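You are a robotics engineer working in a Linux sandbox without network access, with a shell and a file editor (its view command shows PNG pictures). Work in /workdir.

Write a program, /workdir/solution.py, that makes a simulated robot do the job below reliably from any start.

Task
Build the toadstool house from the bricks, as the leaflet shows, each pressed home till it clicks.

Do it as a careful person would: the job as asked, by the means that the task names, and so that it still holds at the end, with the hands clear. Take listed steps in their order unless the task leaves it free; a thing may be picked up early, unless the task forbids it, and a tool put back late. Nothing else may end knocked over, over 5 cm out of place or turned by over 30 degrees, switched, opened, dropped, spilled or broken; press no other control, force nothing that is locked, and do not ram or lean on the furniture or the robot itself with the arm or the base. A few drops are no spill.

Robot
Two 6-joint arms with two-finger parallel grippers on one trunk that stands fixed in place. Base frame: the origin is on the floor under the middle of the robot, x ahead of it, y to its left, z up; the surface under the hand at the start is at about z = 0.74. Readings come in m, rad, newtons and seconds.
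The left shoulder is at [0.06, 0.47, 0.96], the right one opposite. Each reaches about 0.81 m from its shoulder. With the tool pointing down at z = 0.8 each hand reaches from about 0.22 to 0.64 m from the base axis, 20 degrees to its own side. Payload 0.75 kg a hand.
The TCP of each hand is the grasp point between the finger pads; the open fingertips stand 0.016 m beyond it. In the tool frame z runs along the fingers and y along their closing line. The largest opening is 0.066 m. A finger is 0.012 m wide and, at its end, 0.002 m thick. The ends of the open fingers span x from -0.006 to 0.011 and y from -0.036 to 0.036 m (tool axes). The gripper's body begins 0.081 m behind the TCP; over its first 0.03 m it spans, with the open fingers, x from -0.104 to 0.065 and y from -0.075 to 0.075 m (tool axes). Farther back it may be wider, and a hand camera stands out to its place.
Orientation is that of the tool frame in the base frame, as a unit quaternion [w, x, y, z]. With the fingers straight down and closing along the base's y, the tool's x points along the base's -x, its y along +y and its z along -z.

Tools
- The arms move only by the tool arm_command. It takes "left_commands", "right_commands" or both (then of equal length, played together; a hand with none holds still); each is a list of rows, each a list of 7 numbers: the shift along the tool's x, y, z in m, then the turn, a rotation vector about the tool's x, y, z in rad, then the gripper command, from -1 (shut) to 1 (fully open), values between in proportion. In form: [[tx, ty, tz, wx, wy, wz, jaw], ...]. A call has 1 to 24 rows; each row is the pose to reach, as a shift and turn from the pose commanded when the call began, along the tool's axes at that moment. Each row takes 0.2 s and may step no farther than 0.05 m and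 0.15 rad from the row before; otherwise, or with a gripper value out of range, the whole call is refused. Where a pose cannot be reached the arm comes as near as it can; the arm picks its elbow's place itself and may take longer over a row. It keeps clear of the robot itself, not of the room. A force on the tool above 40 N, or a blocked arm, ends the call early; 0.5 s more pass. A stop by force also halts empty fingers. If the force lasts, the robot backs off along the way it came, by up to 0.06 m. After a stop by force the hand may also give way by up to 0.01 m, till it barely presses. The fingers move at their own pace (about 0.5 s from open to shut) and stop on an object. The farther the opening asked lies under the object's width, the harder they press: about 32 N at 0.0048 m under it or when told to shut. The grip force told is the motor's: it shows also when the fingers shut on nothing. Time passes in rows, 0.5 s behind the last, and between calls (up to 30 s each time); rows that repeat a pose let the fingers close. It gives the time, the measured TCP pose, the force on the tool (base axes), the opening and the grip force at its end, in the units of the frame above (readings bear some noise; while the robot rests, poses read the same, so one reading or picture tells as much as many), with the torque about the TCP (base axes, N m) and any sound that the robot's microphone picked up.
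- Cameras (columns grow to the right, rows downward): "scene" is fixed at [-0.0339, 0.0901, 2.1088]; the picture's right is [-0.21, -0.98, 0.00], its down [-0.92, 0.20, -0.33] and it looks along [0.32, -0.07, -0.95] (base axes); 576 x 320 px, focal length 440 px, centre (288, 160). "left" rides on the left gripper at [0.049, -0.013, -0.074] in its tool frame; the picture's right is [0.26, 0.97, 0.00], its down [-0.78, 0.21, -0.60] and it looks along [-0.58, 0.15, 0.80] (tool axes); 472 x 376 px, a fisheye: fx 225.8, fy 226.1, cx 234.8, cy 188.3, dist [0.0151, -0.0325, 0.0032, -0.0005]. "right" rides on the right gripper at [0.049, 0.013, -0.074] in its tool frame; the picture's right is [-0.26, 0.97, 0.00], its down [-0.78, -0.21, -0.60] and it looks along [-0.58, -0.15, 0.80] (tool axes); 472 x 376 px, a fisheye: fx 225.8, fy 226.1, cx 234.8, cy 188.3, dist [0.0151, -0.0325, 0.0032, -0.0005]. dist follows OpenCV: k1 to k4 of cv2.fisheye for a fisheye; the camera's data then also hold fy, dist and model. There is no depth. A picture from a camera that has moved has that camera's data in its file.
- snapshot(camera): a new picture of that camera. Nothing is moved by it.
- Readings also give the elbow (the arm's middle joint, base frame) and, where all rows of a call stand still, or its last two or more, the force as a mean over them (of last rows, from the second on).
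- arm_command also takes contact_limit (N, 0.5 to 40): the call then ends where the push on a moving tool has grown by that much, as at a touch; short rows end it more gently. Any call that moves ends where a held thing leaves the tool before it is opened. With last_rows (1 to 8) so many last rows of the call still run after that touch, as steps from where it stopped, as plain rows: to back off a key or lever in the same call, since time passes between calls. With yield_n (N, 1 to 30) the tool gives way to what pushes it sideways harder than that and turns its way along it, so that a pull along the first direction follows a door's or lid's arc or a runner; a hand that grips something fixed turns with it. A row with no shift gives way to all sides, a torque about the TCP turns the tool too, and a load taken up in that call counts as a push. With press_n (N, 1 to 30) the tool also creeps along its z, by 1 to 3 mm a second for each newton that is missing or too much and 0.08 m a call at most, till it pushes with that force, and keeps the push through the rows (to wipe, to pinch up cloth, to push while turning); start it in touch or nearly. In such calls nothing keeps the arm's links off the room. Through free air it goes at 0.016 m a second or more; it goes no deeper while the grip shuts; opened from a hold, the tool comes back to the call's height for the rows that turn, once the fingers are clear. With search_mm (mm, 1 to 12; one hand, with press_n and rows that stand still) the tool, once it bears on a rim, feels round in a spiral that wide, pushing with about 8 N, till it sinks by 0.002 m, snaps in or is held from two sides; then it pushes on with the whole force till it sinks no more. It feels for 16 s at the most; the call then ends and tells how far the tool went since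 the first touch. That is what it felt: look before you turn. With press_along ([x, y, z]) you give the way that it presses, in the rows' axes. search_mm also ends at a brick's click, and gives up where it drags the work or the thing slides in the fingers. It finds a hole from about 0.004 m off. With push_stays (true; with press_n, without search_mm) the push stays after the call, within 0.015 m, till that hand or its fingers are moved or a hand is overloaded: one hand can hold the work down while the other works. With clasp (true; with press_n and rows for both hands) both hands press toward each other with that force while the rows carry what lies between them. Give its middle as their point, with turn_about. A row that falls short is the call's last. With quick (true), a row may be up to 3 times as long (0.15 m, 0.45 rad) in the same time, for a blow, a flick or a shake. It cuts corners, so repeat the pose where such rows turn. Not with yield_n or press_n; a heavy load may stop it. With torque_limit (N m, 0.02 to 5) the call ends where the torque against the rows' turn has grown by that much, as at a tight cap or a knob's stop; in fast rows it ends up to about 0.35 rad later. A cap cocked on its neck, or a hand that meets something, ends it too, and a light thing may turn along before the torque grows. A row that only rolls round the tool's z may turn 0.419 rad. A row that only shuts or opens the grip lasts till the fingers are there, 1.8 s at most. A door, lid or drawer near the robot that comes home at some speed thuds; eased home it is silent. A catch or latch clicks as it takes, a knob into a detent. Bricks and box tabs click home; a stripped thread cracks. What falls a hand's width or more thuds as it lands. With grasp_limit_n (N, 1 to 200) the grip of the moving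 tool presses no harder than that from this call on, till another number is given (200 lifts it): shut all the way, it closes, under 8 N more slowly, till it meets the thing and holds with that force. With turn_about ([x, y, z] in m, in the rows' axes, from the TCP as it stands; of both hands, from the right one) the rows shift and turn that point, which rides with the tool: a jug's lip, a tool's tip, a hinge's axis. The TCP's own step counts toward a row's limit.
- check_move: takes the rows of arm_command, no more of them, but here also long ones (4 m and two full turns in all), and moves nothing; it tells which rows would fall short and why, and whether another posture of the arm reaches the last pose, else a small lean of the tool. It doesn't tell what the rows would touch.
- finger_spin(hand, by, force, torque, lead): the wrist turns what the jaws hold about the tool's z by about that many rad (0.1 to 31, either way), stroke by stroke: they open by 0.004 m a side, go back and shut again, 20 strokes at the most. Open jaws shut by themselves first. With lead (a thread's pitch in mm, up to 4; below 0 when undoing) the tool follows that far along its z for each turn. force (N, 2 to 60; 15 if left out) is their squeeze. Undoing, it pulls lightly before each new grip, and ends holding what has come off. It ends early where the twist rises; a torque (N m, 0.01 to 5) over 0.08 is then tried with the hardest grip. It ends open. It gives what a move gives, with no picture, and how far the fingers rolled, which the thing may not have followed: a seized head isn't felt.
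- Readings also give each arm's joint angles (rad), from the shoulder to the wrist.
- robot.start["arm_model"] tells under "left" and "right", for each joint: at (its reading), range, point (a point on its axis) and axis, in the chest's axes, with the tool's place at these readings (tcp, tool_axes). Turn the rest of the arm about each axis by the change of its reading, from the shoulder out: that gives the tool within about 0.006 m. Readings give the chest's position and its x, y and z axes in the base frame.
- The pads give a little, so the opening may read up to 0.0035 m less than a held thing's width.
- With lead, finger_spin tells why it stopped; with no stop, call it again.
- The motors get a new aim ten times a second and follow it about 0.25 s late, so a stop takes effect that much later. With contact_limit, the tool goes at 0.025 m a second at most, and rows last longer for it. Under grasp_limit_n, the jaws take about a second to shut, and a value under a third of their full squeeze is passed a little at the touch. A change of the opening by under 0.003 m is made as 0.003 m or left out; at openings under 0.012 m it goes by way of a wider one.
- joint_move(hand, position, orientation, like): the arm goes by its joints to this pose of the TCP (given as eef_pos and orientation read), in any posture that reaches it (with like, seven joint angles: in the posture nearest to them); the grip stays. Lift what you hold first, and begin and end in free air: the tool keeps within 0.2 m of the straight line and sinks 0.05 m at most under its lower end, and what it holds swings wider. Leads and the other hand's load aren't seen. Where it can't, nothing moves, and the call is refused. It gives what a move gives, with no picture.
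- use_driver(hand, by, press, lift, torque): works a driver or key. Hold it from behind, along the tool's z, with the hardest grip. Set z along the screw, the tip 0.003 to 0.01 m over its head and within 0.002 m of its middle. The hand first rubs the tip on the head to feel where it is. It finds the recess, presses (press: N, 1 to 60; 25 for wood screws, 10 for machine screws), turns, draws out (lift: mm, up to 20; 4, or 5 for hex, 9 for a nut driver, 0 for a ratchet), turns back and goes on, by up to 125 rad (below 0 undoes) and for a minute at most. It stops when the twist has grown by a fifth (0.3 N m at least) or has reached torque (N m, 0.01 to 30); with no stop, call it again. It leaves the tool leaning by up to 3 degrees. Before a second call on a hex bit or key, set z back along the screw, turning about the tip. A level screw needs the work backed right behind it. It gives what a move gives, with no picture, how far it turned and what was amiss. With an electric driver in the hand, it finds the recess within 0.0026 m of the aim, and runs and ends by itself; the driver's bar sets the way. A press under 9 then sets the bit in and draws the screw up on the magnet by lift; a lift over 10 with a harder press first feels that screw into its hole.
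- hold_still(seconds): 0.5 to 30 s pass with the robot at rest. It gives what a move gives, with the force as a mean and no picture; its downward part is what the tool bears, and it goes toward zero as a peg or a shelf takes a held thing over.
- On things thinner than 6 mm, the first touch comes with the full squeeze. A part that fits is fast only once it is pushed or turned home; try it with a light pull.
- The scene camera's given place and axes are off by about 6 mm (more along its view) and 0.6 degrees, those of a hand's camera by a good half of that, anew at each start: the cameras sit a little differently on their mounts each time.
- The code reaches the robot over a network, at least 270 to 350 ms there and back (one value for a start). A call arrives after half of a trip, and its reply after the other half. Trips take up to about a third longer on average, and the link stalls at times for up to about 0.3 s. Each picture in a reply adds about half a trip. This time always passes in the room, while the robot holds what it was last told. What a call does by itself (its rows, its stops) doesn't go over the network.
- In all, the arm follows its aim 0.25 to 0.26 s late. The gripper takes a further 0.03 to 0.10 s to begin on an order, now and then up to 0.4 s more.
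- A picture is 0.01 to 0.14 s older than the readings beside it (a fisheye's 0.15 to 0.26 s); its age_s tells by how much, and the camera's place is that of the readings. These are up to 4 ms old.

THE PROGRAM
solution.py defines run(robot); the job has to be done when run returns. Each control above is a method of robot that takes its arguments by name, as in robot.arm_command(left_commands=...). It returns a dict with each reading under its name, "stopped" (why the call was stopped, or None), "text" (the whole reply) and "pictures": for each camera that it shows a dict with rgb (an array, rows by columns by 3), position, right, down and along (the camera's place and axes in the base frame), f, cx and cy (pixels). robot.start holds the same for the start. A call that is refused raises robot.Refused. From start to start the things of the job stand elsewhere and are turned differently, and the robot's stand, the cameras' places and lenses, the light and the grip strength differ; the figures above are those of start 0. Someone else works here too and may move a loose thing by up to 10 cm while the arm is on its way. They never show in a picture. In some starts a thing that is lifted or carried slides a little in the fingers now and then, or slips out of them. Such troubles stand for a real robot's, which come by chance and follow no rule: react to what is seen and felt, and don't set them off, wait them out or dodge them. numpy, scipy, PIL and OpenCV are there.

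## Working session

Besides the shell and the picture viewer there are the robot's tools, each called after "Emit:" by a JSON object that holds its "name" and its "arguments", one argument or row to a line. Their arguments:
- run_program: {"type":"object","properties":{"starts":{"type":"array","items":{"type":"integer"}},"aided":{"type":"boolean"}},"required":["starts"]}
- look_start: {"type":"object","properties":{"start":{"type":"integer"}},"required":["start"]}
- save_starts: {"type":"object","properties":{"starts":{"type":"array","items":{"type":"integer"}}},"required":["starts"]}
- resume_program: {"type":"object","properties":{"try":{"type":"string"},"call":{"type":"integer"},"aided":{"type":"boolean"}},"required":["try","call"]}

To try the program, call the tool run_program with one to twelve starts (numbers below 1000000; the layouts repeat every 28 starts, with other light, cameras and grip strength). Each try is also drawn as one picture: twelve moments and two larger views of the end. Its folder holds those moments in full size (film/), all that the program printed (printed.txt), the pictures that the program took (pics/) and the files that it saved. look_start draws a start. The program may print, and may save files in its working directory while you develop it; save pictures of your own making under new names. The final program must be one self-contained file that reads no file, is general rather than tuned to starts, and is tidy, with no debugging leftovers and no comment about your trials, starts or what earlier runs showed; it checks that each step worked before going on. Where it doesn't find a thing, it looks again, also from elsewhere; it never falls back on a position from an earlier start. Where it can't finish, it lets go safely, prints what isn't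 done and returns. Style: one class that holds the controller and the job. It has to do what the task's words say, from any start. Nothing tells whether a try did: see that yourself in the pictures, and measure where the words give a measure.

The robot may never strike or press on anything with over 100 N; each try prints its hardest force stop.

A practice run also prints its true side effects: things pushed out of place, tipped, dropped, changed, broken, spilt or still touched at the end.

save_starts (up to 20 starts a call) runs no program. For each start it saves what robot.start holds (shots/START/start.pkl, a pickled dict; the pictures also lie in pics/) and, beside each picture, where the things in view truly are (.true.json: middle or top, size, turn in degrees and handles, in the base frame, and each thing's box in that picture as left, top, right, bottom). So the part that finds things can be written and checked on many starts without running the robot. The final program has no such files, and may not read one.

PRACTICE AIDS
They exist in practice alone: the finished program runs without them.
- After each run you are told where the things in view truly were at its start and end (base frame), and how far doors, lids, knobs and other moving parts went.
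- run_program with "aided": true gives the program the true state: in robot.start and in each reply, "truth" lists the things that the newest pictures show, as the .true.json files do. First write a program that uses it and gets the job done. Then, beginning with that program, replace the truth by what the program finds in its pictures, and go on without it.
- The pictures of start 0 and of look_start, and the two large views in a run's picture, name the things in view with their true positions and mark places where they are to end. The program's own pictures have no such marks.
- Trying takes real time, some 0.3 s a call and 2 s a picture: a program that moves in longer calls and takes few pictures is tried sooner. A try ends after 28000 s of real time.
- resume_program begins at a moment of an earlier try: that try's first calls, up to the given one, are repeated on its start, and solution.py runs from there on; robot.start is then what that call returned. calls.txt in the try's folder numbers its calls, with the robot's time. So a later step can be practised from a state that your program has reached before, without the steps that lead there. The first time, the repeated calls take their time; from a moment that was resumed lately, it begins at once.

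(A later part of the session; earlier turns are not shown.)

Emit:
{"name": "run_program", "arguments": {
  "starts": [20,3,22,24,1,7,11,12]
}}

```text
start 20: the program ran to its end; ended at 1117 s after 674 calls; force stops 0; side effects: none; picture: runs/015_start20/film.png
truly, at the start (base frame, m): green base plate middle [0.396, 0.28, 0.745], turned -108.0 degrees; white two-by-two brick middle [0.465, 0.029, 0.752], turned -79.0 degrees; white two-by-two brick middle [0.383, -0.072, 0.752], turned -105.0 degrees; yellow two-by-two brick middle [0.477, -0.187, 0.752], turned 145.0 degrees; yellow two-by-two brick middle [0.345, 0.122, 0.752], turned -60.0 degrees; white two-by-six arch brick middle [0.59, -0.211, 0.752], turned -113.0 degrees; red two-by-four brick middle [0.558, 0.07, 0.752], turned -170.0 degrees; red two-by-four brick middle [0.639, -0.315, 0.752], turned 120.0 degrees; white two-by-two brick middle [0.43, -0.321, 0.752], turned 87.0 degrees; red two-by-two brick middle [0.539, 0.325, 0.752], turned 63.0 degrees; red two-by-two sloped brick middle [0.378, -0.003, 0.752], turned 10.0 degrees; red two-by-two sloped brick middle [0.345, -0.286, 0.752], turned 103.0 degrees; red two-by-two brick middle [0.364, 0.447, 0.752], turned 10.0 degrees; red two-by-two sloped brick middle [0.532, -0.112, 0.752], turned -82.0 degrees; white two-by-two sloped brick middle [0.271, 0.417, 0.752], turned 111.0 degrees; red two-by-four building plate middle [0.448, 0.429, 0.745], turned -23.0 degrees
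truly, at the end (base frame, m): green base plate middle [0.37, 0.295, 0.745], turned -107.0 degrees; white two-by-two brick middle [0.394, 0.321, 0.758], turned 73.0 degrees; white two-by-two brick middle [0.375, 0.259, 0.758], turned 163.0 degrees; yellow two-by-two brick middle [0.375, 0.259, 0.777], turned 73.0 degrees; yellow two-by-two brick middle [0.394, 0.321, 0.778], turned 73.0 degrees; white two-by-six arch brick middle [0.384, 0.29, 0.797], turned -107.0 degrees; red two-by-four brick middle [0.394, 0.321, 0.816], turned -107.0 degrees; red two-by-four brick middle [0.375, 0.259, 0.816], turned -107.0 degrees; white two-by-two brick middle [0.389, 0.305, 0.835], turned -107.0 degrees; red two-by-two brick middle [0.379, 0.275, 0.835], turned -107.0 degrees; red two-by-two sloped brick middle [0.393, 0.321, 0.854], turned 73.0 degrees; red two-by-two brick middle [0.384, 0.29, 0.854], turned -107.0 degrees; red two-by-two sloped brick middle [0.37, 0.244, 0.835], turned -107.0 degrees; white two-by-two sloped brick middle [0.374, 0.26, 0.854], turned -107.0 degrees; red two-by-four building plate middle [0.383, 0.29, 0.867], turned -107.0 degrees; orange round brick middle [0.353, 0.35, 0.758], turned -107.0 degrees
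The house is built.

start 3: the program ran to its end; ended at 448 s after 239 calls; force stops 1, the hardest at 40 N; side effects: none; picture: runs/015_start3/film.png
truly, at the start (base frame, m): green base plate middle [0.503, 0.017, 0.745], turned -43.0 degrees; white two-by-two brick middle [0.284, 0.059, 0.752], turned -91.0 degrees; white two-by-two brick middle [0.29, -0.045, 0.752], turned -79.0 degrees; yellow two-by-two brick middle [0.504, -0.291, 0.752], turned 36.0 degrees; yellow two-by-two brick middle [0.478, 0.292, 0.752], turned 124.0 degrees; white two-by-six arch brick middle [0.412, -0.224, 0.752], turned 133.0 degrees; red two-by-four brick middle [0.356, 0.345, 0.752], turned 110.0 degrees; red two-by-four brick middle [0.519, -0.156, 0.752], turned -148.0 degrees; white two-by-two brick middle [0.425, -0.14, 0.752], turned -132.0 degrees; red two-by-two brick middle [0.466, 0.172, 0.752], turned -107.0 degrees; red two-by-two sloped brick middle [0.296, 0.171, 0.752], turned 168.0 degrees; red two-by-two sloped brick middle [0.335, -0.309, 0.752], turned 95.0 degrees; red two-by-two brick middle [0.537, 0.356, 0.752], turned 161.0 degrees; red two-by-two sloped brick middle [0.366, -0.075, 0.752], turned -107.0 degrees; white two-by-two sloped brick middle [0.455, 0.357, 0.752], turned -118.0 degrees; red two-by-four building plate middle [0.373, 0.114, 0.745], turned 155.0 degrees
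truly, at the end (base frame, m): green base plate middle [0.48, 0.11, 0.745], turned -74.0 degrees; white two-by-two brick middle [0.284, 0.059, 0.752], turned -91.0 degrees; white two-by-two brick middle [0.29, -0.045, 0.752], turned -79.0 degrees; yellow two-by-two brick middle [0.504, -0.291, 0.752], turned 36.0 degrees; yellow two-by-two brick middle [0.478, 0.292, 0.752], turned 124.0 degrees; white two-by-six arch brick middle [0.412, -0.224, 0.752], turned 133.0 degrees; red two-by-four brick middle [0.356, 0.345, 0.752], turned 110.0 degrees; red two-by-four brick middle [0.519, -0.156, 0.752], turned -148.0 degrees; white two-by-two brick middle [0.425, -0.14, 0.752], turned -132.0 degrees; red two-by-two brick middle [0.446, 0.22, 0.752], turned -110.0 degrees; red two-by-two sloped brick middle [0.296, 0.171, 0.752], turned 168.0 degrees; red two-by-two sloped brick middle [0.335, -0.309, 0.752], turned 95.0 degrees; red two-by-two brick middle [0.537, 0.356, 0.752], turned 161.0 degrees; red two-by-two sloped brick middle [0.366, -0.075, 0.752], turned -107.0 degrees; white two-by-two sloped brick middle [0.455, 0.357, 0.752], turned -118.0 degrees; red two-by-four building plate middle [0.373, 0.114, 0.745], turned 155.0 degrees
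At the white 2x2: the base plate can't be brought within reach
At the white 2x2: the base plate can't be brought within reach
At the white 2x2: the base plate can't be brought within reach
At the white 2x2: the left arm was stopped: stopped in row 3 (left hand): the force on the tool passed its limit at 40 N (the readings are from after the stop); the commanded pose is now the measured one
Not built in: white 2x2, white 2x2, yellow 2x2, yellow 2x2, white arch, red 2x4, red 2x4, white 2x2, red 2x2, red slope, red slope, red 2x2, red slope, white slope, red flat, orange round, blue round

start 22: the program ran to its end; ended at 1021 s after 553 calls; force stops 0; side effects: none; picture: runs/015_start22/film.png
truly, at the start (base frame, m): green base plate middle [0.518, 0.038, 0.745], turned -31.0 degrees; white two-by-two brick middle [0.375, 0.091, 0.752], turned -82.0 degrees; white two-by-two brick middle [0.602, -0.076, 0.752], turned 110.0 degrees; yellow two-by-two brick middle [0.411, -0.19, 0.752], turned -106.0 degrees; yellow two-by-two brick middle [0.373, 0.199, 0.752], turned 55.0 degrees; white two-by-six arch brick middle [0.412, -0.398, 0.752], turned -122.0 degrees; red two-by-four brick middle [0.481, -0.128, 0.752], turned -33.0 degrees; red two-by-four brick middle [0.499, 0.185, 0.752], turned 168.0 degrees; white two-by-two brick middle [0.305, -0.113, 0.752], turned -85.0 degrees; red two-by-two brick middle [0.454, 0.277, 0.752], turned 64.0 degrees; red two-by-two sloped brick middle [0.316, 0.103, 0.752], turned -180.0 degrees; red two-by-two sloped brick middle [0.502, -0.214, 0.752], turned 51.0 degrees; red two-by-two brick middle [0.295, 0.172, 0.752], turned 175.0 degrees; red two-by-two sloped brick middle [0.525, -0.318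, 0.752], turned 160.0 degrees; white two-by-two sloped brick middle [0.645, 0.334, 0.752], turned 149.0 degrees; red two-by-four building plate middle [0.357, 0.314, 0.745], turned -20.0 degrees
truly, at the end (base frame, m): green base plate middle [0.438, 0.183, 0.745], turned 28.0 degrees; white two-by-two brick middle [0.473, 0.184, 0.758], turned -62.0 degrees; white two-by-two brick middle [0.459, 0.177, 0.835], turned -152.0 degrees; yellow two-by-two brick middle [0.417, 0.154, 0.777], turned 118.0 degrees; yellow two-by-two brick middle [0.473, 0.184, 0.777], turned 118.0 degrees; white two-by-six arch brick middle [0.445, 0.169, 0.797], turned -152.0 degrees; red two-by-four brick middle [0.417, 0.154, 0.816], turned 28.0 degrees; red two-by-four brick middle [0.473, 0.185, 0.816], turned -152.0 degrees; red two-by-two brick middle [0.431, 0.162, 0.835], turned -62.0 degrees; red two-by-two sloped brick middle [0.488, 0.192, 0.835], turned 28.0 degrees; red two-by-two sloped brick middle [0.403, 0.147, 0.835], turned -152.0 degrees; red two-by-two brick middle [0.445, 0.17, 0.854], turned 118.0 degrees; red two-by-two sloped brick middle [0.473, 0.185, 0.854], turned 28.0 degrees; white two-by-two sloped brick middle [0.417, 0.154, 0.854], turned -152.0 degrees; red two-by-four building plate middle [0.445, 0.17, 0.867], turned -152.0 degrees; orange round brick middle [0.465, 0.234, 0.758], turned 118.0 degrees
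The house is built.

start 24: the program ran to its end; ended at 2866 s after 1643 calls; force stops 0; side effects: none; picture: runs/015_start24/film.png
truly, at the start (base frame, m): green base plate middle [0.561, 0.038, 0.745], turned -90.0 degrees; white two-by-two brick middle [0.4, -0.076, 0.752], turned -12.0 degrees; white two-by-two brick middle [0.618, -0.068, 0.752], turned 169.0 degrees; yellow two-by-two brick middle [0.468, -0.059, 0.752], turned 86.0 degrees; yellow two-by-two brick middle [0.672, 0.158, 0.752], turned 94.0 degrees; white two-by-six arch brick middle [0.564, -0.187, 0.752], turned 169.0 degrees; red two-by-four brick middle [0.409, 0.222, 0.752], turned -138.0 degrees; red two-by-four brick middle [0.509, -0.281, 0.752], turned 112.0 degrees; white two-by-two brick middle [0.586, -0.306, 0.752], turned -69.0 degrees; red two-by-two brick middle [0.577, 0.392, 0.752], turned -92.0 degrees; red two-by-two sloped brick middle [0.481, 0.198, 0.752], turned 117.0 degrees; red two-by-two sloped brick middle [0.452, 0.02, 0.752], turned -151.0 degrees; red two-by-two brick middle [0.736, 0.328, 0.752], turned 103.0 degrees; red two-by-two sloped brick middle [0.711, -0.135, 0.752], turned -35.0 degrees; white two-by-two sloped brick middle [0.416, 0.093, 0.752], turned -174.0 degrees; red two-by-four building plate middle [0.377, 0.003, 0.745], turned -160.0 degrees
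truly, at the end (base frame, m): green base plate middle [0.497, 0.195, 0.745], turned -120.0 degrees; white two-by-two brick middle [0.602, -0.133, 0.756], turned 136.0 degrees; red two-by-four brick middle [0.527, 0.215, 0.816], turned -120.0 degrees; red two-by-four brick middle [0.495, 0.16, 0.816], turned -120.0 degrees; white two-by-two brick middle [0.495, 0.16, 0.758], turned -120.0 degrees; red two-by-two brick middle [0.577, 0.392, 0.752], turned -92.0 degrees; red two-by-two sloped brick middle [0.604, 0.322, 0.752], turned 136.0 degrees; red two-by-two sloped brick middle [0.452, 0.02, 0.752], turned -151.0 degrees; red two-by-two brick middle [0.736, 0.328, 0.752], turned 103.0 degrees; red two-by-two sloped brick middle [0.518, -0.134, 0.752], turned -50.0 degrees; white two-by-two sloped brick middle [0.416, 0.093, 0.752], turned -174.0 degrees; red two-by-four building plate middle [0.377, 0.003, 0.745], turned -160.0 degrees; orange round brick middle [0.546, 0.271, 0.752], turned -166.0 degrees; blue round brick middle [0.47, 0.362, 0.752], turned -120.0 degrees
At the white 2x2: the base plate or the brick isn't found
At the white 2x2: the base plate or the brick isn't found
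At the white 2x2: the base plate or the brick isn't found
At the white 2x2: the base plate or the brick isn't found
Not built in: white 2x2, red 2x2, red slope, red slope, red 2x2, red slope, white slope, red flat, orange round, blue round

start 1: the program ran to its end; ended at 1407 s after 813 calls; force stops 1, the hardest at 41 N; side effects: none; picture: runs/015_start1/film.png
truly, at the start (base frame, m): green base plate middle [0.379, -0.073, 0.745], turned -12.0 degrees; white two-by-two brick middle [0.449, -0.164, 0.752], turned -88.0 degrees; white two-by-two brick middle [0.359, -0.245, 0.752], turned 95.0 degrees; yellow two-by-two brick middle [0.62, 0.0, 0.752], turned -127.0 degrees; yellow two-by-two brick middle [0.444, 0.255, 0.752], turned -120.0 degrees; white two-by-six arch brick middle [0.504, -0.349, 0.752], turned -120.0 degrees; red two-by-four brick middle [0.459, 0.318, 0.752], turned 20.0 degrees; red two-by-four brick middle [0.58, -0.25, 0.752], turned 29.0 degrees; white two-by-two brick middle [0.525, -0.121, 0.752], turned -172.0 degrees; red two-by-two brick middle [0.484, 0.043, 0.752], turned -113.0 degrees; red two-by-two sloped brick middle [0.409, 0.092, 0.752], turned -48.0 degrees; red two-by-two sloped brick middle [0.349, -0.337, 0.752], turned -132.0 degrees; red two-by-two brick middle [0.285, 0.183, 0.752], turned 176.0 degrees; red two-by-two sloped brick middle [0.411, -0.246, 0.752], turned -78.0 degrees; white two-by-two sloped brick middle [0.541, 0.201, 0.752], turned -4.0 degrees; red two-by-four building plate middle [0.351, 0.325, 0.745], turned -105.0 degrees
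truly, at the end (base frame, m): green base plate middle [0.42, -0.106, 0.745], turned -3.0 degrees; white two-by-two brick middle [0.389, -0.088, 0.758], turned -3.0 degrees; white two-by-two brick middle [0.405, -0.09, 0.835], turned -93.0 degrees; yellow two-by-two brick middle [0.389, -0.088, 0.777], turned 177.0 degrees; yellow two-by-two brick middle [0.453, -0.092, 0.777], turned 177.0 degrees; white two-by-six arch brick middle [0.421, -0.09, 0.797], turned 177.0 degrees; red two-by-four brick middle [0.453, -0.092, 0.816], turned 177.0 degrees; red two-by-four brick middle [0.389, -0.089, 0.816], turned 177.0 degrees; white two-by-two brick middle [0.453, -0.092, 0.758], turned 177.0 degrees; red two-by-two brick middle [0.437, -0.091, 0.835], turned 177.0 degrees; red two-by-two sloped brick middle [0.389, -0.089, 0.854], turned 177.0 degrees; red two-by-two sloped brick middle [0.469, -0.093, 0.835], turned -3.0 degrees; red two-by-two brick middle [0.421, -0.09, 0.854], turned 87.0 degrees; red two-by-two sloped brick middle [0.373, -0.088, 0.835], turned 177.0 degrees; white two-by-two sloped brick middle [0.453, -0.092, 0.854], turned -3.0 degrees; red two-by-four building plate middle [0.421, -0.09, 0.867], turned 177.0 degrees
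At the yellow 2x2: the brick doesn't find its studs
At the blue round: the brick isn't seen in the fingers
The house is built.

start 7: the program ran to its end; ended at 520 s after 271 calls; force stops 0; side effects: none; picture: runs/015_start7/film.png
truly, at the start (base frame, m): green base plate middle [0.463, 0.066, 0.745], turned -90.0 degrees; white two-by-two brick middle [0.35, 0.072, 0.752], turned -69.0 degrees; white two-by-two brick middle [0.642, -0.13, 0.752], turned -122.0 degrees; yellow two-by-two brick middle [0.307, -0.024, 0.752], turned -67.0 degrees; yellow two-by-two brick middle [0.568, 0.049, 0.752], turned 140.0 degrees; white two-by-six arch brick middle [0.375, -0.132, 0.752], turned 102.0 degrees; red two-by-four brick middle [0.504, 0.235, 0.752], turned 64.0 degrees; red two-by-four brick middle [0.584, 0.166, 0.752], turned 102.0 degrees; white two-by-two brick middle [0.464, -0.327, 0.752], turned -8.0 degrees; red two-by-two brick middle [0.451, 0.318, 0.752], turned -11.0 degrees; red two-by-two sloped brick middle [0.352, 0.14, 0.752], turned 62.0 degrees; red two-by-two sloped brick middle [0.507, -0.176, 0.752], turned -168.0 degrees; red two-by-two brick middle [0.333, 0.319, 0.752], turned -47.0 degrees; red two-by-two sloped brick middle [0.616, -0.03, 0.752], turned 177.0 degrees; white two-by-two sloped brick middle [0.416, 0.174, 0.752], turned -30.0 degrees; red two-by-four building plate middle [0.6, 0.269, 0.745], turned 170.0 degrees
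truly, at the end (base frame, m): green base plate middle [0.438, 0.125, 0.745], turned -102.0 degrees; white two-by-two brick middle [0.447, 0.09, 0.758], turned 168.0 degrees; yellow two-by-two brick middle [0.46, 0.153, 0.777], turned 78.0 degrees; yellow two-by-two brick middle [0.447, 0.09, 0.777], turned 78.0 degrees; white two-by-six arch brick middle [0.295, -0.003, 0.752], turned 117.0 degrees; red two-by-four brick middle [0.497, 0.316, 0.752], turned 66.0 degrees; red two-by-four brick middle [0.584, 0.166, 0.752], turned 102.0 degrees; white two-by-two brick middle [0.464, -0.327, 0.752], turned -8.0 degrees; red two-by-two brick middle [0.451, 0.318, 0.752], turned -11.0 degrees; red two-by-two sloped brick middle [0.352, 0.14, 0.752], turned 62.0 degrees; red two-by-two sloped brick middle [0.507, -0.176, 0.752], turned -168.0 degrees; red two-by-two brick middle [0.333, 0.319, 0.752], turned -47.0 degrees; red two-by-two sloped brick middle [0.569, -0.079, 0.752], turned 173.0 degrees; white two-by-two sloped brick middle [0.319, 0.222, 0.752], turned -43.0 degrees; red two-by-four building plate middle [0.6, 0.269, 0.745], turned 170.0 degrees; orange round brick middle [0.38, 0.42, 0.752], turned -83.0 degrees
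At the white 2x2: the brick isn't seen in the fingers
At the white arch: the brick isn't seen in the fingers
At the white arch: the brick isn't seen in the fingers
At the white arch: the brick isn't seen in the fingers
At the white arch: the brick isn't seen in the fingers
Not built in: white arch, red 2x4, red 2x4, white 2x2, red 2x2, red slope, red slope, red 2x2, red slope, white slope, red flat, orange round, blue round

start 11: the program crashed; ended at 821 s after 478 calls; force stops 4, the hardest at 55 N; side effects: toadstool is still touched; toadstool is still touched; toadstool is still touched; picture: runs/015_start11/film.png
truly, at the start (base frame, m): green base plate middle [0.516, 0.029, 0.745], turned 173.0 degrees; white two-by-two brick middle [0.324, -0.066, 0.752], turned -163.0 degrees; white two-by-two brick middle [0.336, -0.3, 0.752], turned -158.0 degrees; yellow two-by-two brick middle [0.469, -0.073, 0.752], turned -80.0 degrees; yellow two-by-two brick middle [0.376, 0.016, 0.752], turned -6.0 degrees; white two-by-six arch brick middle [0.447, -0.274, 0.752], turned 21.0 degrees; red two-by-four brick middle [0.495, 0.368, 0.752], turned 119.0 degrees; red two-by-four brick middle [0.492, -0.159, 0.752], turned -133.0 degrees; white two-by-two brick middle [0.3, -0.148, 0.752], turned 56.0 degrees; red two-by-two brick middle [0.302, 0.168, 0.752], turned 75.0 degrees; red two-by-two sloped brick middle [0.41, 0.438, 0.752], turned 11.0 degrees; red two-by-two sloped brick middle [0.264, 0.048, 0.752], turned 174.0 degrees; red two-by-two brick middle [0.402, 0.129, 0.752], turned 11.0 degrees; red two-by-two sloped brick middle [0.418, -0.145, 0.752], turned -101.0 degrees; white two-by-two sloped brick middle [0.37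, 0.067, 0.752], turned 169.0 degrees; red two-by-four building plate middle [0.542, 0.198, 0.745], turned 41.0 degrees
truly, at the end (base frame, m): green base plate middle [0.476, 0.199, 0.745], turned -69.0 degrees; white two-by-two brick middle [0.48, 0.235, 0.758], turned -159.0 degrees; white two-by-two brick middle [0.485, 0.22, 0.835], turned 21.0 degrees; yellow two-by-two brick middle [0.48, 0.235, 0.777], turned -159.0 degrees; red two-by-four brick middle [0.48, 0.235, 0.816], turned -69.0 degrees; red two-by-two sloped brick middle [0.508, 0.16, 0.835], turned -69.0 degrees; red two-by-two sloped brick middle [0.474, 0.25, 0.835], turned 111.0 degrees; red two-by-two brick middle [0.49, 0.205, 0.854], turned 23.0 degrees; red two-by-two sloped brick middle [0.418, -0.145, 0.752], turned -101.0 degrees; white two-by-two sloped brick middle [0.333, 0.006, 0.752], turned 149.0 degrees; red two-by-four building plate middle [0.555, 0.217, 0.745], turned 20.0 degrees; orange round brick middle [0.393, 0.248, 0.752], turned -74.0 degrees; blue round brick middle [0.38, 0.192, 0.752], turned 80.0 degrees; leaflet middle [0.734, -0.03, 0.873], turned -97.0 degrees
At the white 2x2: the brick doesn't click home
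At the red 2x2: the house isn't where it was
Traceback (most recent call last):
  File "solution.py", line 1491, in build
    self.add_brick(step)
    ~~~~~~~~~~~~~~^^^^^^
  File "solution.py", line 1457, in add_brick
    if not self.fit_on(self.hand, brick, step):
           ~~~~~~~~~~~^^^^^^^^^^^^^^^^^^^^^^^^
  File "solution.py", line 1392, in fit_on
    self.sight(hand, brick)
    ~~~~~~~~~~^^^^^^^^^^^^^
  File "solution.py", line 1362, in sight
    raise RuntimeError("the house isn't where it was")
RuntimeError: the house isn't where it was

During handling of the above exception, another exception occurred:

Traceback (most recent call last):
  File "solution.py", line 1527, in run
    b.build()
    ~~~~~~~^^
  File "solution.py", line 1495, in build
    self.recover()
    ~~~~~~~~~~~~^^
  File "solution.py", line 1476, in recover
    self.put_down(hand, spot)
    ~~~~~~~~~~~~~^^^^^^^^^^^^
  File "solution.py", line 1179, in put_down
    self.travel(hand, shift(z=0.012) @ spot @ inverse(brick.held))
    ~~~~~~~~~~~^^^^^^^^^^^^^^^^^^^^^^^^^^^^^^^^^^^^^^^^^^^^^^^^^^^
  File "solution.py", line 825, in travel
    self.move(hand, ends[1], target, opening=opening)
    ~~~~~~~~~^^^^^^^^^^^^^^^^^^^^^^^^^^^^^^^^^^^^^^^^
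  File "solution.py", line 809, in move
    self.send(hand, aims, opening)
    ~~~~~~~~~^^^^^^^^^^^^^^^^^^^^^
  File "solution.py", line 775, in send
    raise RuntimeError(f"the {hand} arm was stopped: {self.reading['stopped']}")
RuntimeError: the left arm was stopped: stopped in row 16 (left hand): the force on the tool passed its limit at 55 N (the readings are from after the stop); the commanded pose is now the measured one

start 12: the program crashed; ended at 963 s after 545 calls; force stops 1, the hardest at 49 N; side effects: toadstool is still touched; picture: runs/015_start12/film.png
truly, at the start (base frame, m): green base plate middle [0.584, 0.091, 0.745], turned -86.0 degrees; white two-by-two brick middle [0.473, 0.034, 0.752], turned 58.0 degrees; white two-by-two brick middle [0.34, -0.194, 0.752], turned -160.0 degrees; yellow two-by-two brick middle [0.589, -0.038, 0.752], turned 145.0 degrees; yellow two-by-two brick middle [0.416, 0.1, 0.752], turned 14.0 degrees; white two-by-six arch brick middle [0.618, -0.233, 0.752], turned -169.0 degrees; red two-by-four brick middle [0.486, -0.059, 0.752], turned -82.0 degrees; red two-by-four brick middle [0.372, -0.091, 0.752], turned 26.0 degrees; white two-by-two brick middle [0.58, -0.399, 0.752], turned -59.0 degrees; red two-by-two brick middle [0.584, 0.198, 0.752], turned 54.0 degrees; red two-by-two sloped brick middle [0.501, 0.435, 0.752], turned 87.0 degrees; red two-by-two sloped brick middle [0.424, -0.341, 0.752], turned 54.0 degrees; red two-by-two brick middle [0.502, 0.238, 0.752], turned 58.0 degrees; red two-by-two sloped brick middle [0.498, -0.253, 0.752], turned -119.0 degrees; white two-by-two sloped brick middle [0.371, 0.297, 0.752], turned -179.0 degrees; red two-by-four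 building plate middle [0.572, 0.337, 0.745], turned 124.0 degrees
truly, at the end (base frame, m): green base plate middle [0.439, 0.261, 0.746], turned -175.0 degrees; white two-by-two brick middle [0.473, 0.248, 0.759], turned 95.0 degrees; white two-by-two brick middle [0.409, 0.242, 0.759], turned 95.0 degrees; yellow two-by-two brick middle [0.409, 0.243, 0.778], turned 5.0 degrees; yellow two-by-two brick middle [0.473, 0.249, 0.778], turned 95.0 degrees; white two-by-six arch brick middle [0.441, 0.247, 0.798], turned 5.0 degrees; red two-by-four brick middle [0.473, 0.251, 0.817], turned 5.0 degrees; red two-by-four brick middle [0.409, 0.245, 0.817], turned 5.0 degrees; white two-by-two brick middle [0.457, 0.25, 0.836], turned 5.0 degrees; red two-by-two brick middle [0.425, 0.247, 0.836], turned -175.0 degrees; red two-by-two sloped brick middle [0.489, 0.253, 0.836], turned 5.0 degrees; red two-by-two sloped brick middle [0.473, 0.252, 0.855], turned 5.0 degrees; red two-by-two brick middle [0.441, 0.249, 0.855], turned 5.0 degrees; red two-by-two sloped brick middle [0.393, 0.244, 0.836], turned -175.0 degrees; white two-by-two sloped brick middle [0.373, 0.32, 0.752], turned -174.0 degrees; red two-by-four building plate middle [0.572, 0.337, 0.745], turned 124.0 degrees
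At the red slope: the house isn't where it was
Traceback (most recent call last):
  File "solution.py", line 1491, in build
    self.add_brick(step)
    ~~~~~~~~~~~~~~^^^^^^
  File "solution.py", line 1457, in add_brick
    if not self.fit_on(self.hand, brick, step):
           ~~~~~~~~~~~^^^^^^^^^^^^^^^^^^^^^^^^
  File "solution.py", line 1392, in fit_on
    self.sight(hand, brick)
    ~~~~~~~~~~^^^^^^^^^^^^^
  File "solution.py", line 1362, in sight
    raise RuntimeError("the house isn't where it was")
RuntimeError: the house isn't where it was

During handling of the above exception, another exception occurred:

Traceback (most recent call last):
  File "solution.py", line 1527, in run
    b.build()
    ~~~~~~~^^
  File "solution.py", line 1495, in build
    self.recover()
    ~~~~~~~~~~~~^^
  File "solution.py", line 1476, in recover
    self.put_down(hand, spot)
    ~~~~~~~~~~~~~^^^^^^^^^^^^
  File "solution.py", line 1179, in put_down
    self.travel(hand, shift(z=0.012) @ spot @ inverse(brick.held))
    ~~~~~~~~~~~^^^^^^^^^^^^^^^^^^^^^^^^^^^^^^^^^^^^^^^^^^^^^^^^^^^
  File "solution.py", line 825, in travel
    self.move(hand, ends[1], target, opening=opening)
    ~~~~~~~~~^^^^^^^^^^^^^^^^^^^^^^^^^^^^^^^^^^^^^^^^
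  File "solution.py", line 809, in move
    self.send(hand, aims, opening)
    ~~~~~~~~~^^^^^^^^^^^^^^^^^^^^^
  File "solution.py", line 775, in send
    raise RuntimeError(f"the {hand} arm was stopped: {self.reading['stopped']}")
RuntimeError: the left arm was stopped: stopped in row 9 (left hand): the force on the tool passed its limit at 49 N (the readings are from after the stop); the commanded pose is now the measured one
```

```bash
cd /workdir; grep -h -B3 -A1 " pop" runs/015_*/trace.txt | cut -c1-260 | head -40; grep -c " pop" runs/015_*/trace.txt; grep -h "\*\* " runs/015_*/trace.txt | cut -d' ' -f3- | cut -c1-110 | sort | uniq -c
```

```text
476| held [-0.  -0.  -0.  -0.1  0.1  0. ] match 0.75 col 0.79 steady 0.74
476| fuse green base [-1.7  2.4  4.5  0.3  0.3 -0.1] chi 74.4 match 0.69 col 0.97 n 679
476| MISHAP the house isn't where it was
478| ** arm_command stopped in row 16 (left hand): the force on the tool passed its limit at 55 N (the readings are from after the stop); the commanded pose is now the measured one click, pop, click, pop, pop, click, click
478| TEXT ['time_s: 820.4', "left joints allow a turn about the tool's z of: [2.443, -3.491]", 'heard: click, pop, click, pop, pop, click, click', 'stops so far: 4, the hardest at 55 N', 'stopped in row 16 (left hand): the force on the tool passed its limit at
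--
543| held [ 0.6  0.1  0.7  0.   2.5 -0. ] match 0.64 col 0.65 steady 0.61
543| fuse green base [-1.2 -1.9  6.2  0.1  0.4 -0.5] chi 121.8 match 0.72 col 0.96 n 864
543| MISHAP the house isn't where it was
545| ** arm_command stopped in row 9 (left hand): the force on the tool passed its limit at 49 N (the readings are from after the stop); the commanded pose is now the measured one click, pop, pop
545| TEXT ['time_s: 963.2', "left joints allow a turn about the tool's z of: [3.491, -2.443]", 'heard: click, pop, pop', 'stops so far: 1, the hardest at 49 N', 'stopped in row 9 (left hand): the force on the tool passed its limit at 49 N (the readings are fro
--
623| TRY 0 [ 3.5  0.9 31.5  0.7  0.4 -1. ] [0.4, 1.2, 5.5]
624| press 13 [ 4.4  1.1 27.2  0.4 -2.1  0.2] [5.7, -1.9, 14.9]
625| press 19 [ 2.4  1.8 25.   1.1 -2.4  1.8] [7.2, -3.4, 20.7]
626| ** arm_command None click, pop, pop
626| TEXT ['time_s: 1035.7', "left joints allow a turn about the tool's z of: [1.571, -4.363]", 'heard: click, pop, pop']
626| press 25 [  3.1 -14.6  -6.2   1.7  -3.9   2.9] [8.6, -3.0, 23.6]
--
667| settle [-0.1 -0.2  0.   0.3  0.1 -0.3] [0.  0.2 0.2] [-0.  -8.5 -4.7 -1.9 -1.5  4.3]
668| ** arm_command None click
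668| TRY 0 [ 1.5 -8.1 31.2  1.5 -3.5  3.9] [-0.5, 1.6, 5.5]
669| ** arm_command None pop
669| TEXT ['time_s: 1107.7', "left joints allow a turn about the tool's z of: [2.443, -0.873]", 'heard: pop']
669| press 13 [ 14.9 -44.2   9.   -7.2 -15.1  18.5] [2.2, 0.6, 9.3]
--
263| TRY 0 [ 0.6  1.9 24.5 -4.6 -1.2 -1.3] [-5.1, 2.0, 8.4]
264| ** arm_command None click
264| press 13 [ 5.  11.4 -6.  -4.8 -3.7 -2. ] [9.9, -5.3, 15.7]
266| ** arm_command None pop
266| TEXT ['time_s: 497.7', "left joints allow a turn about the tool's z of: [4.538, -1.396]", 'heard: pop']
268| STEP 2 white 2x2 501.4 
runs/015_start1/trace.txt:0
runs/015_start11/trace.txt:2
runs/015_start12/trace.txt:2
runs/015_start20/trace.txt:4
runs/015_start22/trace.txt:0
runs/015_start24/trace.txt:2
runs/015_start3/trace.txt:0
runs/015_start7/trace.txt:0
     88 arm_command None click
      1 arm_command None click, pop, pop
      2 arm_command None pop
      1 arm_command stopped in row 16 (left hand): the force on the tool passed its limit at 55 N (the readings are fr
      2 arm_command stopped in row 3 (left hand): the force on the tool passed its limit at 40 N (the readings are fro
      2 arm_command stopped in row 3 (left hand): the force on the tool passed its limit at 41 N (the readings are fro
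      1 arm_command stopped in row 3 (right hand): the force on the tool passed its limit at 41 N (the readings are fr
      1 arm_command stopped in row 9 (left hand): the force on the tool passed its limit at 49 N (the readings are fro
```

```bash
cd /workdir && cat > dev/tr.sh <<'E'
#!/bin/sh
# tr.sh run from to [exclude]
awk -F'|' -v a=$2 -v b=$3 '$1>=a && $1<=b' /workdir/runs/$1/trace.txt | grep -v "${4:-fuse\|settle\|examine\| pick }" | cut -c1-${W:-150}
E
chmod +x dev/tr.sh; dev/tr.sh 015_start3 72 240 | head -70
```

```text
73| untracked green base [458.1 117.1] match 0.18 col 0.79 n 1175
73| after [11.8 -8.7  0.   0.   0.  31.4]
73| SITE left [471.8 111.3 740. ] [  0.    0.  -71.1] [460. 120. 740.] [  -0.    -0.  -102.5] 9.8 False
77| touch [-0.3  1.1  4.8  0.2  0.1  0.5] [-5.9, 4.7, 14.4]
78| slid [ 0.4 -2.2  5.2 -0.3 -0.5  0.3] [8.2, -7.4, 4.1]
81| untracked green base [460.6 117.7] match 0.19 col 0.78 n 1180
81| after [13.1 -9.1  0.   0.   0.  31.4]
81| SITE left [473.1 110.9 740. ] [  0.    0.  -71.1] [460. 120. 740.] [  -0.    -0.  -102.5] 9.8 False
85| touch [-0.6  1.5  4.5  0.2  0.1  0.1] [-1.3, 0.7, 18.1]
86| slid [ 0.6 -2.2  5.1 -0.4 -0.5  0.1] [4.1, -4.6, 3.8]
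89| untracked green base [460.8 117.6] match 0.18 col 0.78 n 1194
89| after [14.1 -9.7  0.   0.   0.  31.5]
89| SITE left [474.1 110.3 740. ] [  0.   0. -71.] [460. 120. 740.] [  -0.    -0.  -102.5] 9.8 False
93| touch [-0.5  0.4  4.5  0.2  0.   0.2] [0.7, -0.1, 18.8]
94| slid [ 0.2 -2.3  4.9 -0.5 -0.3  0.2] [2.9, -2.5, 1.2]
97| untracked green base [460.3 117.5] match 0.19 col 0.74 n 1178
97| after [14.1 -9.1  0.   0.   0.  31.6]
97| MISHAP the base plate can't be brought within reach
99| STEP 1 white 2x2 194.5 
99| SITE left [474.1 110.9 740. ] [  0.   0. -71.] [460. 120. 740.] [  -0.    -0.  -102.5] 9.8 False
103| touch [-0.1  0.2  4.6  0.1  0.   0.1] [2.4, -2.4, 18.5]
104| slid [ 0.8 -2.2  4.9 -0.5 -0.5  0.2] [7.8, -7.2, 3.5]
107| untracked green base [461.  117.6] match 0.19 col 0.82 n 1193
107| after [14.  -8.7  0.   0.   0.  31.5]
107| SITE left [474.  111.3 740. ] [  0.   0. -71.] [460. 120. 740.] [  -0.    -0.  -102.5] 9.8 False
111| touch [ 0.8  0.4  4.9  0.1 -0.2  0.1] [-9.0, 7.5, 13.4]
112| slid [ 1.5 -1.9  4.9 -0.4 -0.6 -0.2] [9.3, -8.6, 3.7]
115| untracked green base [461.7 117.9] match 0.16 col 0.80 n 1183
115| after [16.4 -9.8  0.   0.   0.  31.4]
115| SITE left [476.4 110.2 740. ] [  0.    0.  -71.1] [460. 120. 740.] [  -0.    -0.  -102.5] 9.8 False
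119| touch [ 1.8 -1.1  4.7 -0.3 -0.4  0.2] [-10.0, 9.2, 12.2]
120| slid [ 2.1 -1.5  4.8 -0.4 -0.7 -0.1] [8.4, -8.2, 3.0]
123| untracked green base [462.4 118.4] match 0.18 col 0.79 n 1181
123| after [14.9 -7.8  0.   0.   0.  30.9]
123| SITE left [474.9 112.2 740. ] [  0.    0.  -71.7] [460. 120. 740.] [  -0.    -0.  -102.5] 9.8 False
127| touch [-1.1  0.6  4.6  0.2  0.3  0. ] [-6.0, 3.9, 16.1]
128| slid [ 1.6 -1.6  4.9 -0.3 -0.7 -0.1] [9.7, -8.0, 3.8]
131| untracked green base [461.8 118.3] match 0.20 col 0.83 n 1194
131| after [14.4 -7.1  0.   0.   0.  30.8]
131| SITE left [474.4 112.9 740. ] [  0.    0.  -71.7] [460. 120. 740.] [  -0.    -0.  -102.5] 9.8 False
135| touch [-1.4  1.4  4.6  0.2  0.3  0.1] [-7.1, 5.8, 15.3]
136| slid [ 2.2 -1.1  5.  -0.1 -0.6  0.4] [4.7, -3.4, 4.2]
139| untracked green base [462.4 118.8] match 0.17 col 0.78 n 1177
139| after [15.4 -7.8  0.   0.   0.  30.7]
139| SITE left [475.4 112.2 740. ] [  0.    0.  -71.8] [460. 120. 740.] [  -0.    -0.  -102.5] 9.8 False
143| touch [0.1 0.3 4.6 0.1 0.1 0.2] [-1.3, 0.9, 17.3]
144| slid [ 2.5 -1.8  5.1 -0.6 -0.6 -0.1] [9.6, -8.2, 3.1]
147| untracked green base [462.8 118. ] match 0.18 col 0.78 n 1185
147| after [14.9 -7.6  0.   0.   0.  30.9]
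147| MISHAP the base plate can't be brought within reach
149| STEP 1 white 2x2 284.2 
149| SITE left [474.9 112.4 740. ] [  0.    0.  -71.7] [460. 120. 740.] [  -0.    -0.  -102.5] 9.8 False
153| touch [ 0.2  0.6  4.7  0.1 -0.2  0.1] [-6.3, 5.5, 16.6]
154| slid [ 2.2 -1.3  5.1 -0.6 -0.6 -0.1] [10.1, -7.7, 2.6]
157| untracked green base [462.4 118.4] match 0.20 col 0.79 n 1194
157| after [14.7 -7.2  0.   0.   0.  31. ]
157| SITE left [474.7 112.8 740. ] [  0.    0.  -71.5] [460. 120. 740.] [  -0.    -0.  -102.5] 9.8 False
161| touch [ 0.7  0.6  4.8  0.1 -0.2  0.1] [-0.5, 0.7, 17.0]
162| slid [ 3.  -1.3  5.1 -0.4 -0.7  0.3] [5.4, -3.9, 5.7]
165| untracked green base [463.2 118.5] match 0.17 col 0.79 n 1180
165| after [16.1 -8.3  0.   0.   0.  31.1]
165| SITE left [476.1 111.7 740. ] [  0.    0.  -71.4] [460. 120. 740.] [  -0.    -0.  -102.5] 9.8 False
169| touch [ 0.3 -0.4  4.8  0.  -0.   0.1] [-0.1, -0.3, 16.9]
170| slid [ 2.5 -2.2  4.9 -0.4 -0.6 -0.2] [9.3, -8.6, 3.8]
173| untracked green base [462.8 117.7] match 0.18 col 0.82 n 1185
173| after [15.6 -7.9  0.   0.   0.  31. ]
173| SITE left [475.6 112.1 740. ] [  0.    0.  -71.5] [460. 120. 740.] [  -0.    -0.  -102.5] 9.8 False
177| touch [0.5 0.1 4.5 0.2 0.1 0.1] [2.1, -3.7, 18.6]
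178| slid [ 2.7 -1.8  4.9 -0.3 -0.8 -0. ] [9.4, -9.1, 3.2]
181| untracked green base [463.  118.1] match 0.17 col 0.78 n 1194
```

```bash
cd /workdir && for r in 22 24 1 7 11 12; do echo == $r; grep "SITE\|after\|DRAG\|touch \|slid" runs/015_start$r/trace.txt | cut -c1-130 | head -24; done
```

```text
== 22
32| SITE left [519.7  41.  740. ] [  0.    0.  -31.3] [440. 160. 740.] [  -0.    -0.  -143.5] 14.8 False
47| touch [-0.6  2.   4.8  0.7  0.1 -0.2] [-11.4, 8.1, 15.7]
48| slid [ 2.6 -2.1  5.9 -0.3 -0.7 -0.5] [8.8, -7.4, 5.5]
51| after [ 2.9 -1.3  0.   0.   0.  -2.6]
51| SITE left [442.9 158.7 740. ] [  -0.    -0.  -146.2] [442.9 158.7 740. ] [  -0.    -0.  -146.2] 9.7 True
== 24
28| SITE left [560.5  43.6 740. ] [ 0.   0.  90.7] [500. 200. 740.] [  -0.    -0.  -121.5] 15.9 False
44| touch [-0.  -0.1  4.2 -0.1  0.  -0.2] [-10.6, 9.7, 11.0]
45| slid [ 0.3 -3.3  4.3 -0.2 -0.3 -0.2] [8.6, -6.6, 3.2]
48| after [ 0.4 -5.6  0.   0.   0.   2.9]
48| SITE left [500.4 194.4 740. ] [  -0.    -0.  -118.7] [500.4 194.4 740. ] [  -0.    -0.  -118.7] 11.0 True
48| DRAG right [ 713.7 -129.4] [ 563.7 -129.4] 0.8750083512481187
53| touch [-1.5 -1.   1.  -0.4  0.4  0.2] [-11.9, -6.0, 9.2]
54| slid [ 4.3 -7.3 -0.5 -0.4 -0.  -0.5] [-9.8, -10.6, 6.4]
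57| after [ 21.4   1.4   0.    0.    0.  -15.2]
57| DRAG right [ 585.1 -128. ] [ 515.1 -128. ] 0.18755269954460568
61| touch [-0.6  1.1  0.7 -0.1  0.3  0.2] [4.1, 4.0, 12.8]
62| slid [ 2.2 -1.6  0.8 -0.1 -0.1 -0.1] [14.8, 9.8, 2.4]
65| after [ 3.9 -3.4  0.   0.   0.  -0.8]
65| DRAG right [618.9 -63.6] [ 561.5 -202.2] 0.5625158617966804
69| touch [-0.3 -1.   3.1 -0.3  0.3 -0.2] [-13.6, -10.4, 10.1]
70| slid [ -3.5  -1.  -11.3  -0.3   0.9   0.3] [16.0, 8.8, -4.2]
73| after [  -1.5  -10.7    0.    -0.    -0.  -169.8]
== 1
32| SITE right [382.8 -77.8 740. ] [  0.   0. -13.] [420. -80. 740.] [  0.    0.  -14.1] 14.7 False
36| touch [0.3 0.9 4.7 0.2 0.  0.6] [-0.4, -0.6, 18.3]
37| slid [-3.5  6.   4.9  0.4 -0.2  0.6] [-9.3, -6.0, 11.6]
40| after [-1.   6.4  0.   0.   0.   0.3]
40| SITE right [419.  -73.6 740. ] [  0.    0.  -13.8] [420. -80. 740.] [  0.    0.  -14.1] 14.5 False
44| touch [-1.2 -2.1  4.8 -0.3  0.1  0.5] [-6.4, -7.8, 15.0]
45| slid [-1.2  4.1  4.5  0.6 -0.4  0.6] [6.4, 9.9, 5.4]
48| after [0.3 5.1 0.  0.  0.  0.3]
48| SITE right [420.3 -74.9 740. ] [  0.    0.  -13.8] [420. -80. 740.] [  0.    0.  -14.1] 14.5 False
52| touch [ 0.1 -1.1  5.  -0.1 -0.1  0.2] [-4.0, -6.1, 17.4]
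53| slid [ 0.6  3.8  5.   0.3 -0.2  0.4] [5.3, 9.4, 4.5]
56| after [1.7 6.3 0.  0.  0.  0.3]
56| SITE right [421.7 -73.7 740. ] [  0.    0.  -13.7] [420. -80. 740.] [  0.    0.  -14.1] 14.5 False
60| touch [ 0.6  1.   4.7  0.2 -0.2  0.4] [-7.9, -8.0, 12.2]
61| slid [ 0.5  2.1  4.7  0.5 -0.4 -0.2] [8.5, 8.9, 3.7]
64| after [1.8 2.7 0.  0.  0.  0.3]
64| SITE right [421.8 -77.3 740. ] [  0.    0.  -13.7] [421.8 -77.3 740. ] [  0.    0.  -13.7] 12.5 True
64| DRAG right [620.2  -1.3] [ 562.8 -139.9] 0.8125094720975056
68| touch [-0.  -1.9  1.6 -0.2  0.4 -0.1] [-7.8, -7.2, 8.6]
69| slid [-0.8  0.8  0.2 -0.  -0.2  0.3] [-12.6, -6.6, 4.9]
72| after [-9.3  9.1  0.   0.   0.  38.9]
165| ** arm_command stopped in row 3 (right hand): the force on the tool passed its limit at 41 N (the readings are from after the
== 7
28| SITE left [465.8  59.7 740. ] [ -0.   -0.  -90.5] [440. 120. 740.] [  -0.    -0.  -132.6] 14.5 False
39| SITE left [465.7  59.4 740. ] [ -0.   -0.  -90.5] [440. 120. 740.] [  -0.   -0. -104.] 12.7 False
43| touch [-2.7  1.9 -0.6  0.7  0.6 -0. ] [-10.3, 10.3, 11.6]
44| slid [-0.5 -0.2 -0.5  0.1  0.1  0. ] [8.0, -8.7, 0.1]
47| after [ 2.3 -3.3  0.   0.   0.   2.2]
47| SITE left [442.3 116.7 740. ] [  -0.    -0.  -101.8] [442.3 116.7 740. ] [  -0.    -0.  -101.8] 10.3 True
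47| DRAG right [618.9 -39.2] [ 527.  -131.1] 0.6250138601796238
52| touch [-0.1 -0.8  5.5 -0.5  0.2  0.2] [0.6, 1.6, 11.6]
53| slid [ -2.6  -4.  -10.6  -0.7   0.7   0.3] [14.6, 10.4, -4.1]
56| after [-13.6 -11.6   0.    0.    0.   95.6]
56| DRAG right [605.8 -51.7] [ 513.8 -143.6] 0.5000183045705588
60| touch [-0.4 -1.7  4.  -0.4  0.2 -0. ] [-13.4, -10.9, 11.2]
61| slid [ -3.7  -2.5 -11.   -0.6   0.5   0.3] [13.2, 9.8, -2.9]
64| after [  -2.5  -15.8    0.    -0.    -0.  -101.5]
== 11
29| SITE left [516.9  27.8 740. ] [ 0.   0.  -6.8] [440. 120. 740.] [  -0.   -0. -147.] 12.8 False
45| touch [ 0.6 -0.9  5.1 -0.4 -0.2  0.1] [-11.7, 11.9, 10.7]
46| slid [ 1.1 -3.1  5.1 -0.8 -0.4 -0.2] [7.8, -9.0, 3.9]
49| after [ 2.2 -3.7  0.   0.   0.  -4.6]
49| SITE left [442.2 116.3 740. ] [  -0.    -0.  -151.5] [442.2 116.3 740. ] [  -0.    -0.  -151.5] 8.2 True
116| ** arm_command stopped in row 3 (left hand): the force on the tool passed its limit at 41 N (the readings are from after the 
131| ** arm_command stopped in row 3 (left hand): the force on the tool passed its limit at 41 N (the readings are from after the 
142| ** arm_command stopped in row 3 (left hand): the force on the tool passed its limit at 40 N (the readings are from after the 
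478| ** arm_command stopped in row 16 (left hand): the force on the tool passed its limit at 55 N (the readings are from after the
478| TEXT ['time_s: 820.4', "left joints allow a turn about the tool's z of: [2.443, -3.491]", 'heard: click, pop, click, pop, pop
== 12
47| SITE left [590.3  96.9 740. ] [  0.   0. -85.] [460. 160. 740.] [  -0.    -0.  -127.8] 16.4 False
62| touch [-0.3 -1.   3.9 -0.1 -0.   0.1] [-13.5, 9.1, 8.9]
63| slid [ 2.7 -0.7  4.6 -0.4 -0.5  0.5] [10.9, -7.8, 3.6]
66| after [2.5 0.2 0.  0.  0.  2.1]
66| SITE left [462.5 160.2 740. ] [  -0.    -0.  -125.7] [462.5 160.2 740. ] [  -0.    -0.  -125.7] 11.6 True
545| ** arm_command stopped in row 9 (left hand): the force on the tool passed its limit at 49 N (the readings are from after the 
545| TEXT ['time_s: 963.2', "left joints allow a turn about the tool's z of: [3.491, -2.443]", 'heard: click, pop, pop', 'stops so
```

```bash
cd /workdir && grep -B4 MISHAP runs/015_start7/trace.txt | cut -c1-150; grep -B4 MISHAP runs/015_start1/trace.txt | cut -c1-150
```

```text
116| fuse white slope [-0.4  0.9 -0.9  1.3 -1.2  0.1] chi 0.7 match 0.59 col 0.57 n 133
118| pick 2x2 0.048 [-1.1  1.9 -1.2  0.2  0.2 -0.1]
118| pick 2x2 0.048 [-1.1  1.9 -1.2  0.2  0.2 -0.1]
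122| held [ 0.5  0.2 -2.2  0.  -8.6 -0.1] match 0.24 col 0.81 steady 0.18
122| MISHAP the brick isn't seen in the fingers
--
216| examine white [ 202.  -184.3] [('slope', 47, 0.36, 0.7), ('2x2', 20, 0.29, 0.61)]
218| pick arch 0.048 [ 0.1 -0.6  1.1 -0.1  0.  -0.1]
218| pick arch 0.048 [ 0.1 -0.6  1.1 -0.1  0.  -0.1]
222| held [ 0.6  0.2  7.9 -0.3  1.3 -0.5] match 0.25 col 0.58 steady 0.15
222| MISHAP the brick isn't seen in the fingers
--
230| fuse white arch [-2.5 -1.2  1.4  0.3 -0.3  0. ] chi 3.4 match 0.70 col 0.87 n 365
232| pick arch 0.048 [-1.1  0.4 -1.1  0.3  0.1 -0.4]
232| pick arch 0.048 [-1.1  0.4 -1.1  0.3  0.1 -0.4]
236| held [ 0.  -0.1  6.4 -0.1 -0.9 -0. ] match 0.29 col 0.59 steady 0.20
236| MISHAP the brick isn't seen in the fingers
--
244| fuse white arch [-2.4 -1.2  2.   0.7 -0.7  0.3] chi 5.6 match 0.61 col 0.87 n 364
246| pick arch 0.048 [ 0.9 -0.7  0.8  0.1  0.   0.1]
246| pick arch 0.048 [ 0.9 -0.7  0.8  0.1  0.   0.1]
250| held [ 1.  -1.4  3.7 -0.8  1.8 -0.6] match 0.31 col 0.70 steady 0.11
250| MISHAP the brick isn't seen in the fingers
--
258| fuse white arch [-2.9 -1.   1.2 -0.4  0.2 -0. ] chi 3.0 match 0.76 col 0.86 n 366
260| pick arch 0.048 [-1.1  1.2 -0.3  0.4  0.1 -0.3]
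260| pick arch 0.048 [-1.1  1.2 -0.3  0.4  0.1 -0.3]
264| held [ 0.9 -0.9  4.3 -1.   1.5 -1. ] match 0.28 col 0.65 steady 0.11
264| MISHAP the brick isn't seen in the fingers
223| settle [-0.5 -0.5  0.   2.3 -2.7  0.2] [0.1 0.7 0.1] [  0.  -10.2   0.7   0.2  -0.7   0.1]
224| settle [-0.3 -0.   0.   2.4 -2.7  0.2] [0.3 0.2 0.2] [  0.1 -10.1  -4.2   0.4   2.8  -0.7]
225| TRY 7 [-18.6 -30.8  91.   23.1 -18.3  -2.4] [-1.5, -1.9, 2.1]
226| press 13 [-24.2  -4.3  41.7  28.4 -16.7  -1. ] [1.5, 1.8, 3.1]
228| MISHAP the brick doesn't find its studs
--
778| press 13 [ -6.2 -32.3  10.5 -23.2 -18.2  23.7] [2.2, 3.9, 14.9]
779| press 19 [ -8.8 -59.1  -4.6 -45.  -42.2  56.5] [8.5, 7.0, 19.5]
780| press 23 [-17.  -90.8 -12.7 -67.9 -61.9  86. ] [5.8, 7.1, 26.2]
782| held [ -0.5   1.5  -6.8  -1.5 -11.8   0.9] match 0.30 col 0.95 steady 0.21
782| MISHAP the brick isn't seen in the fingers
```

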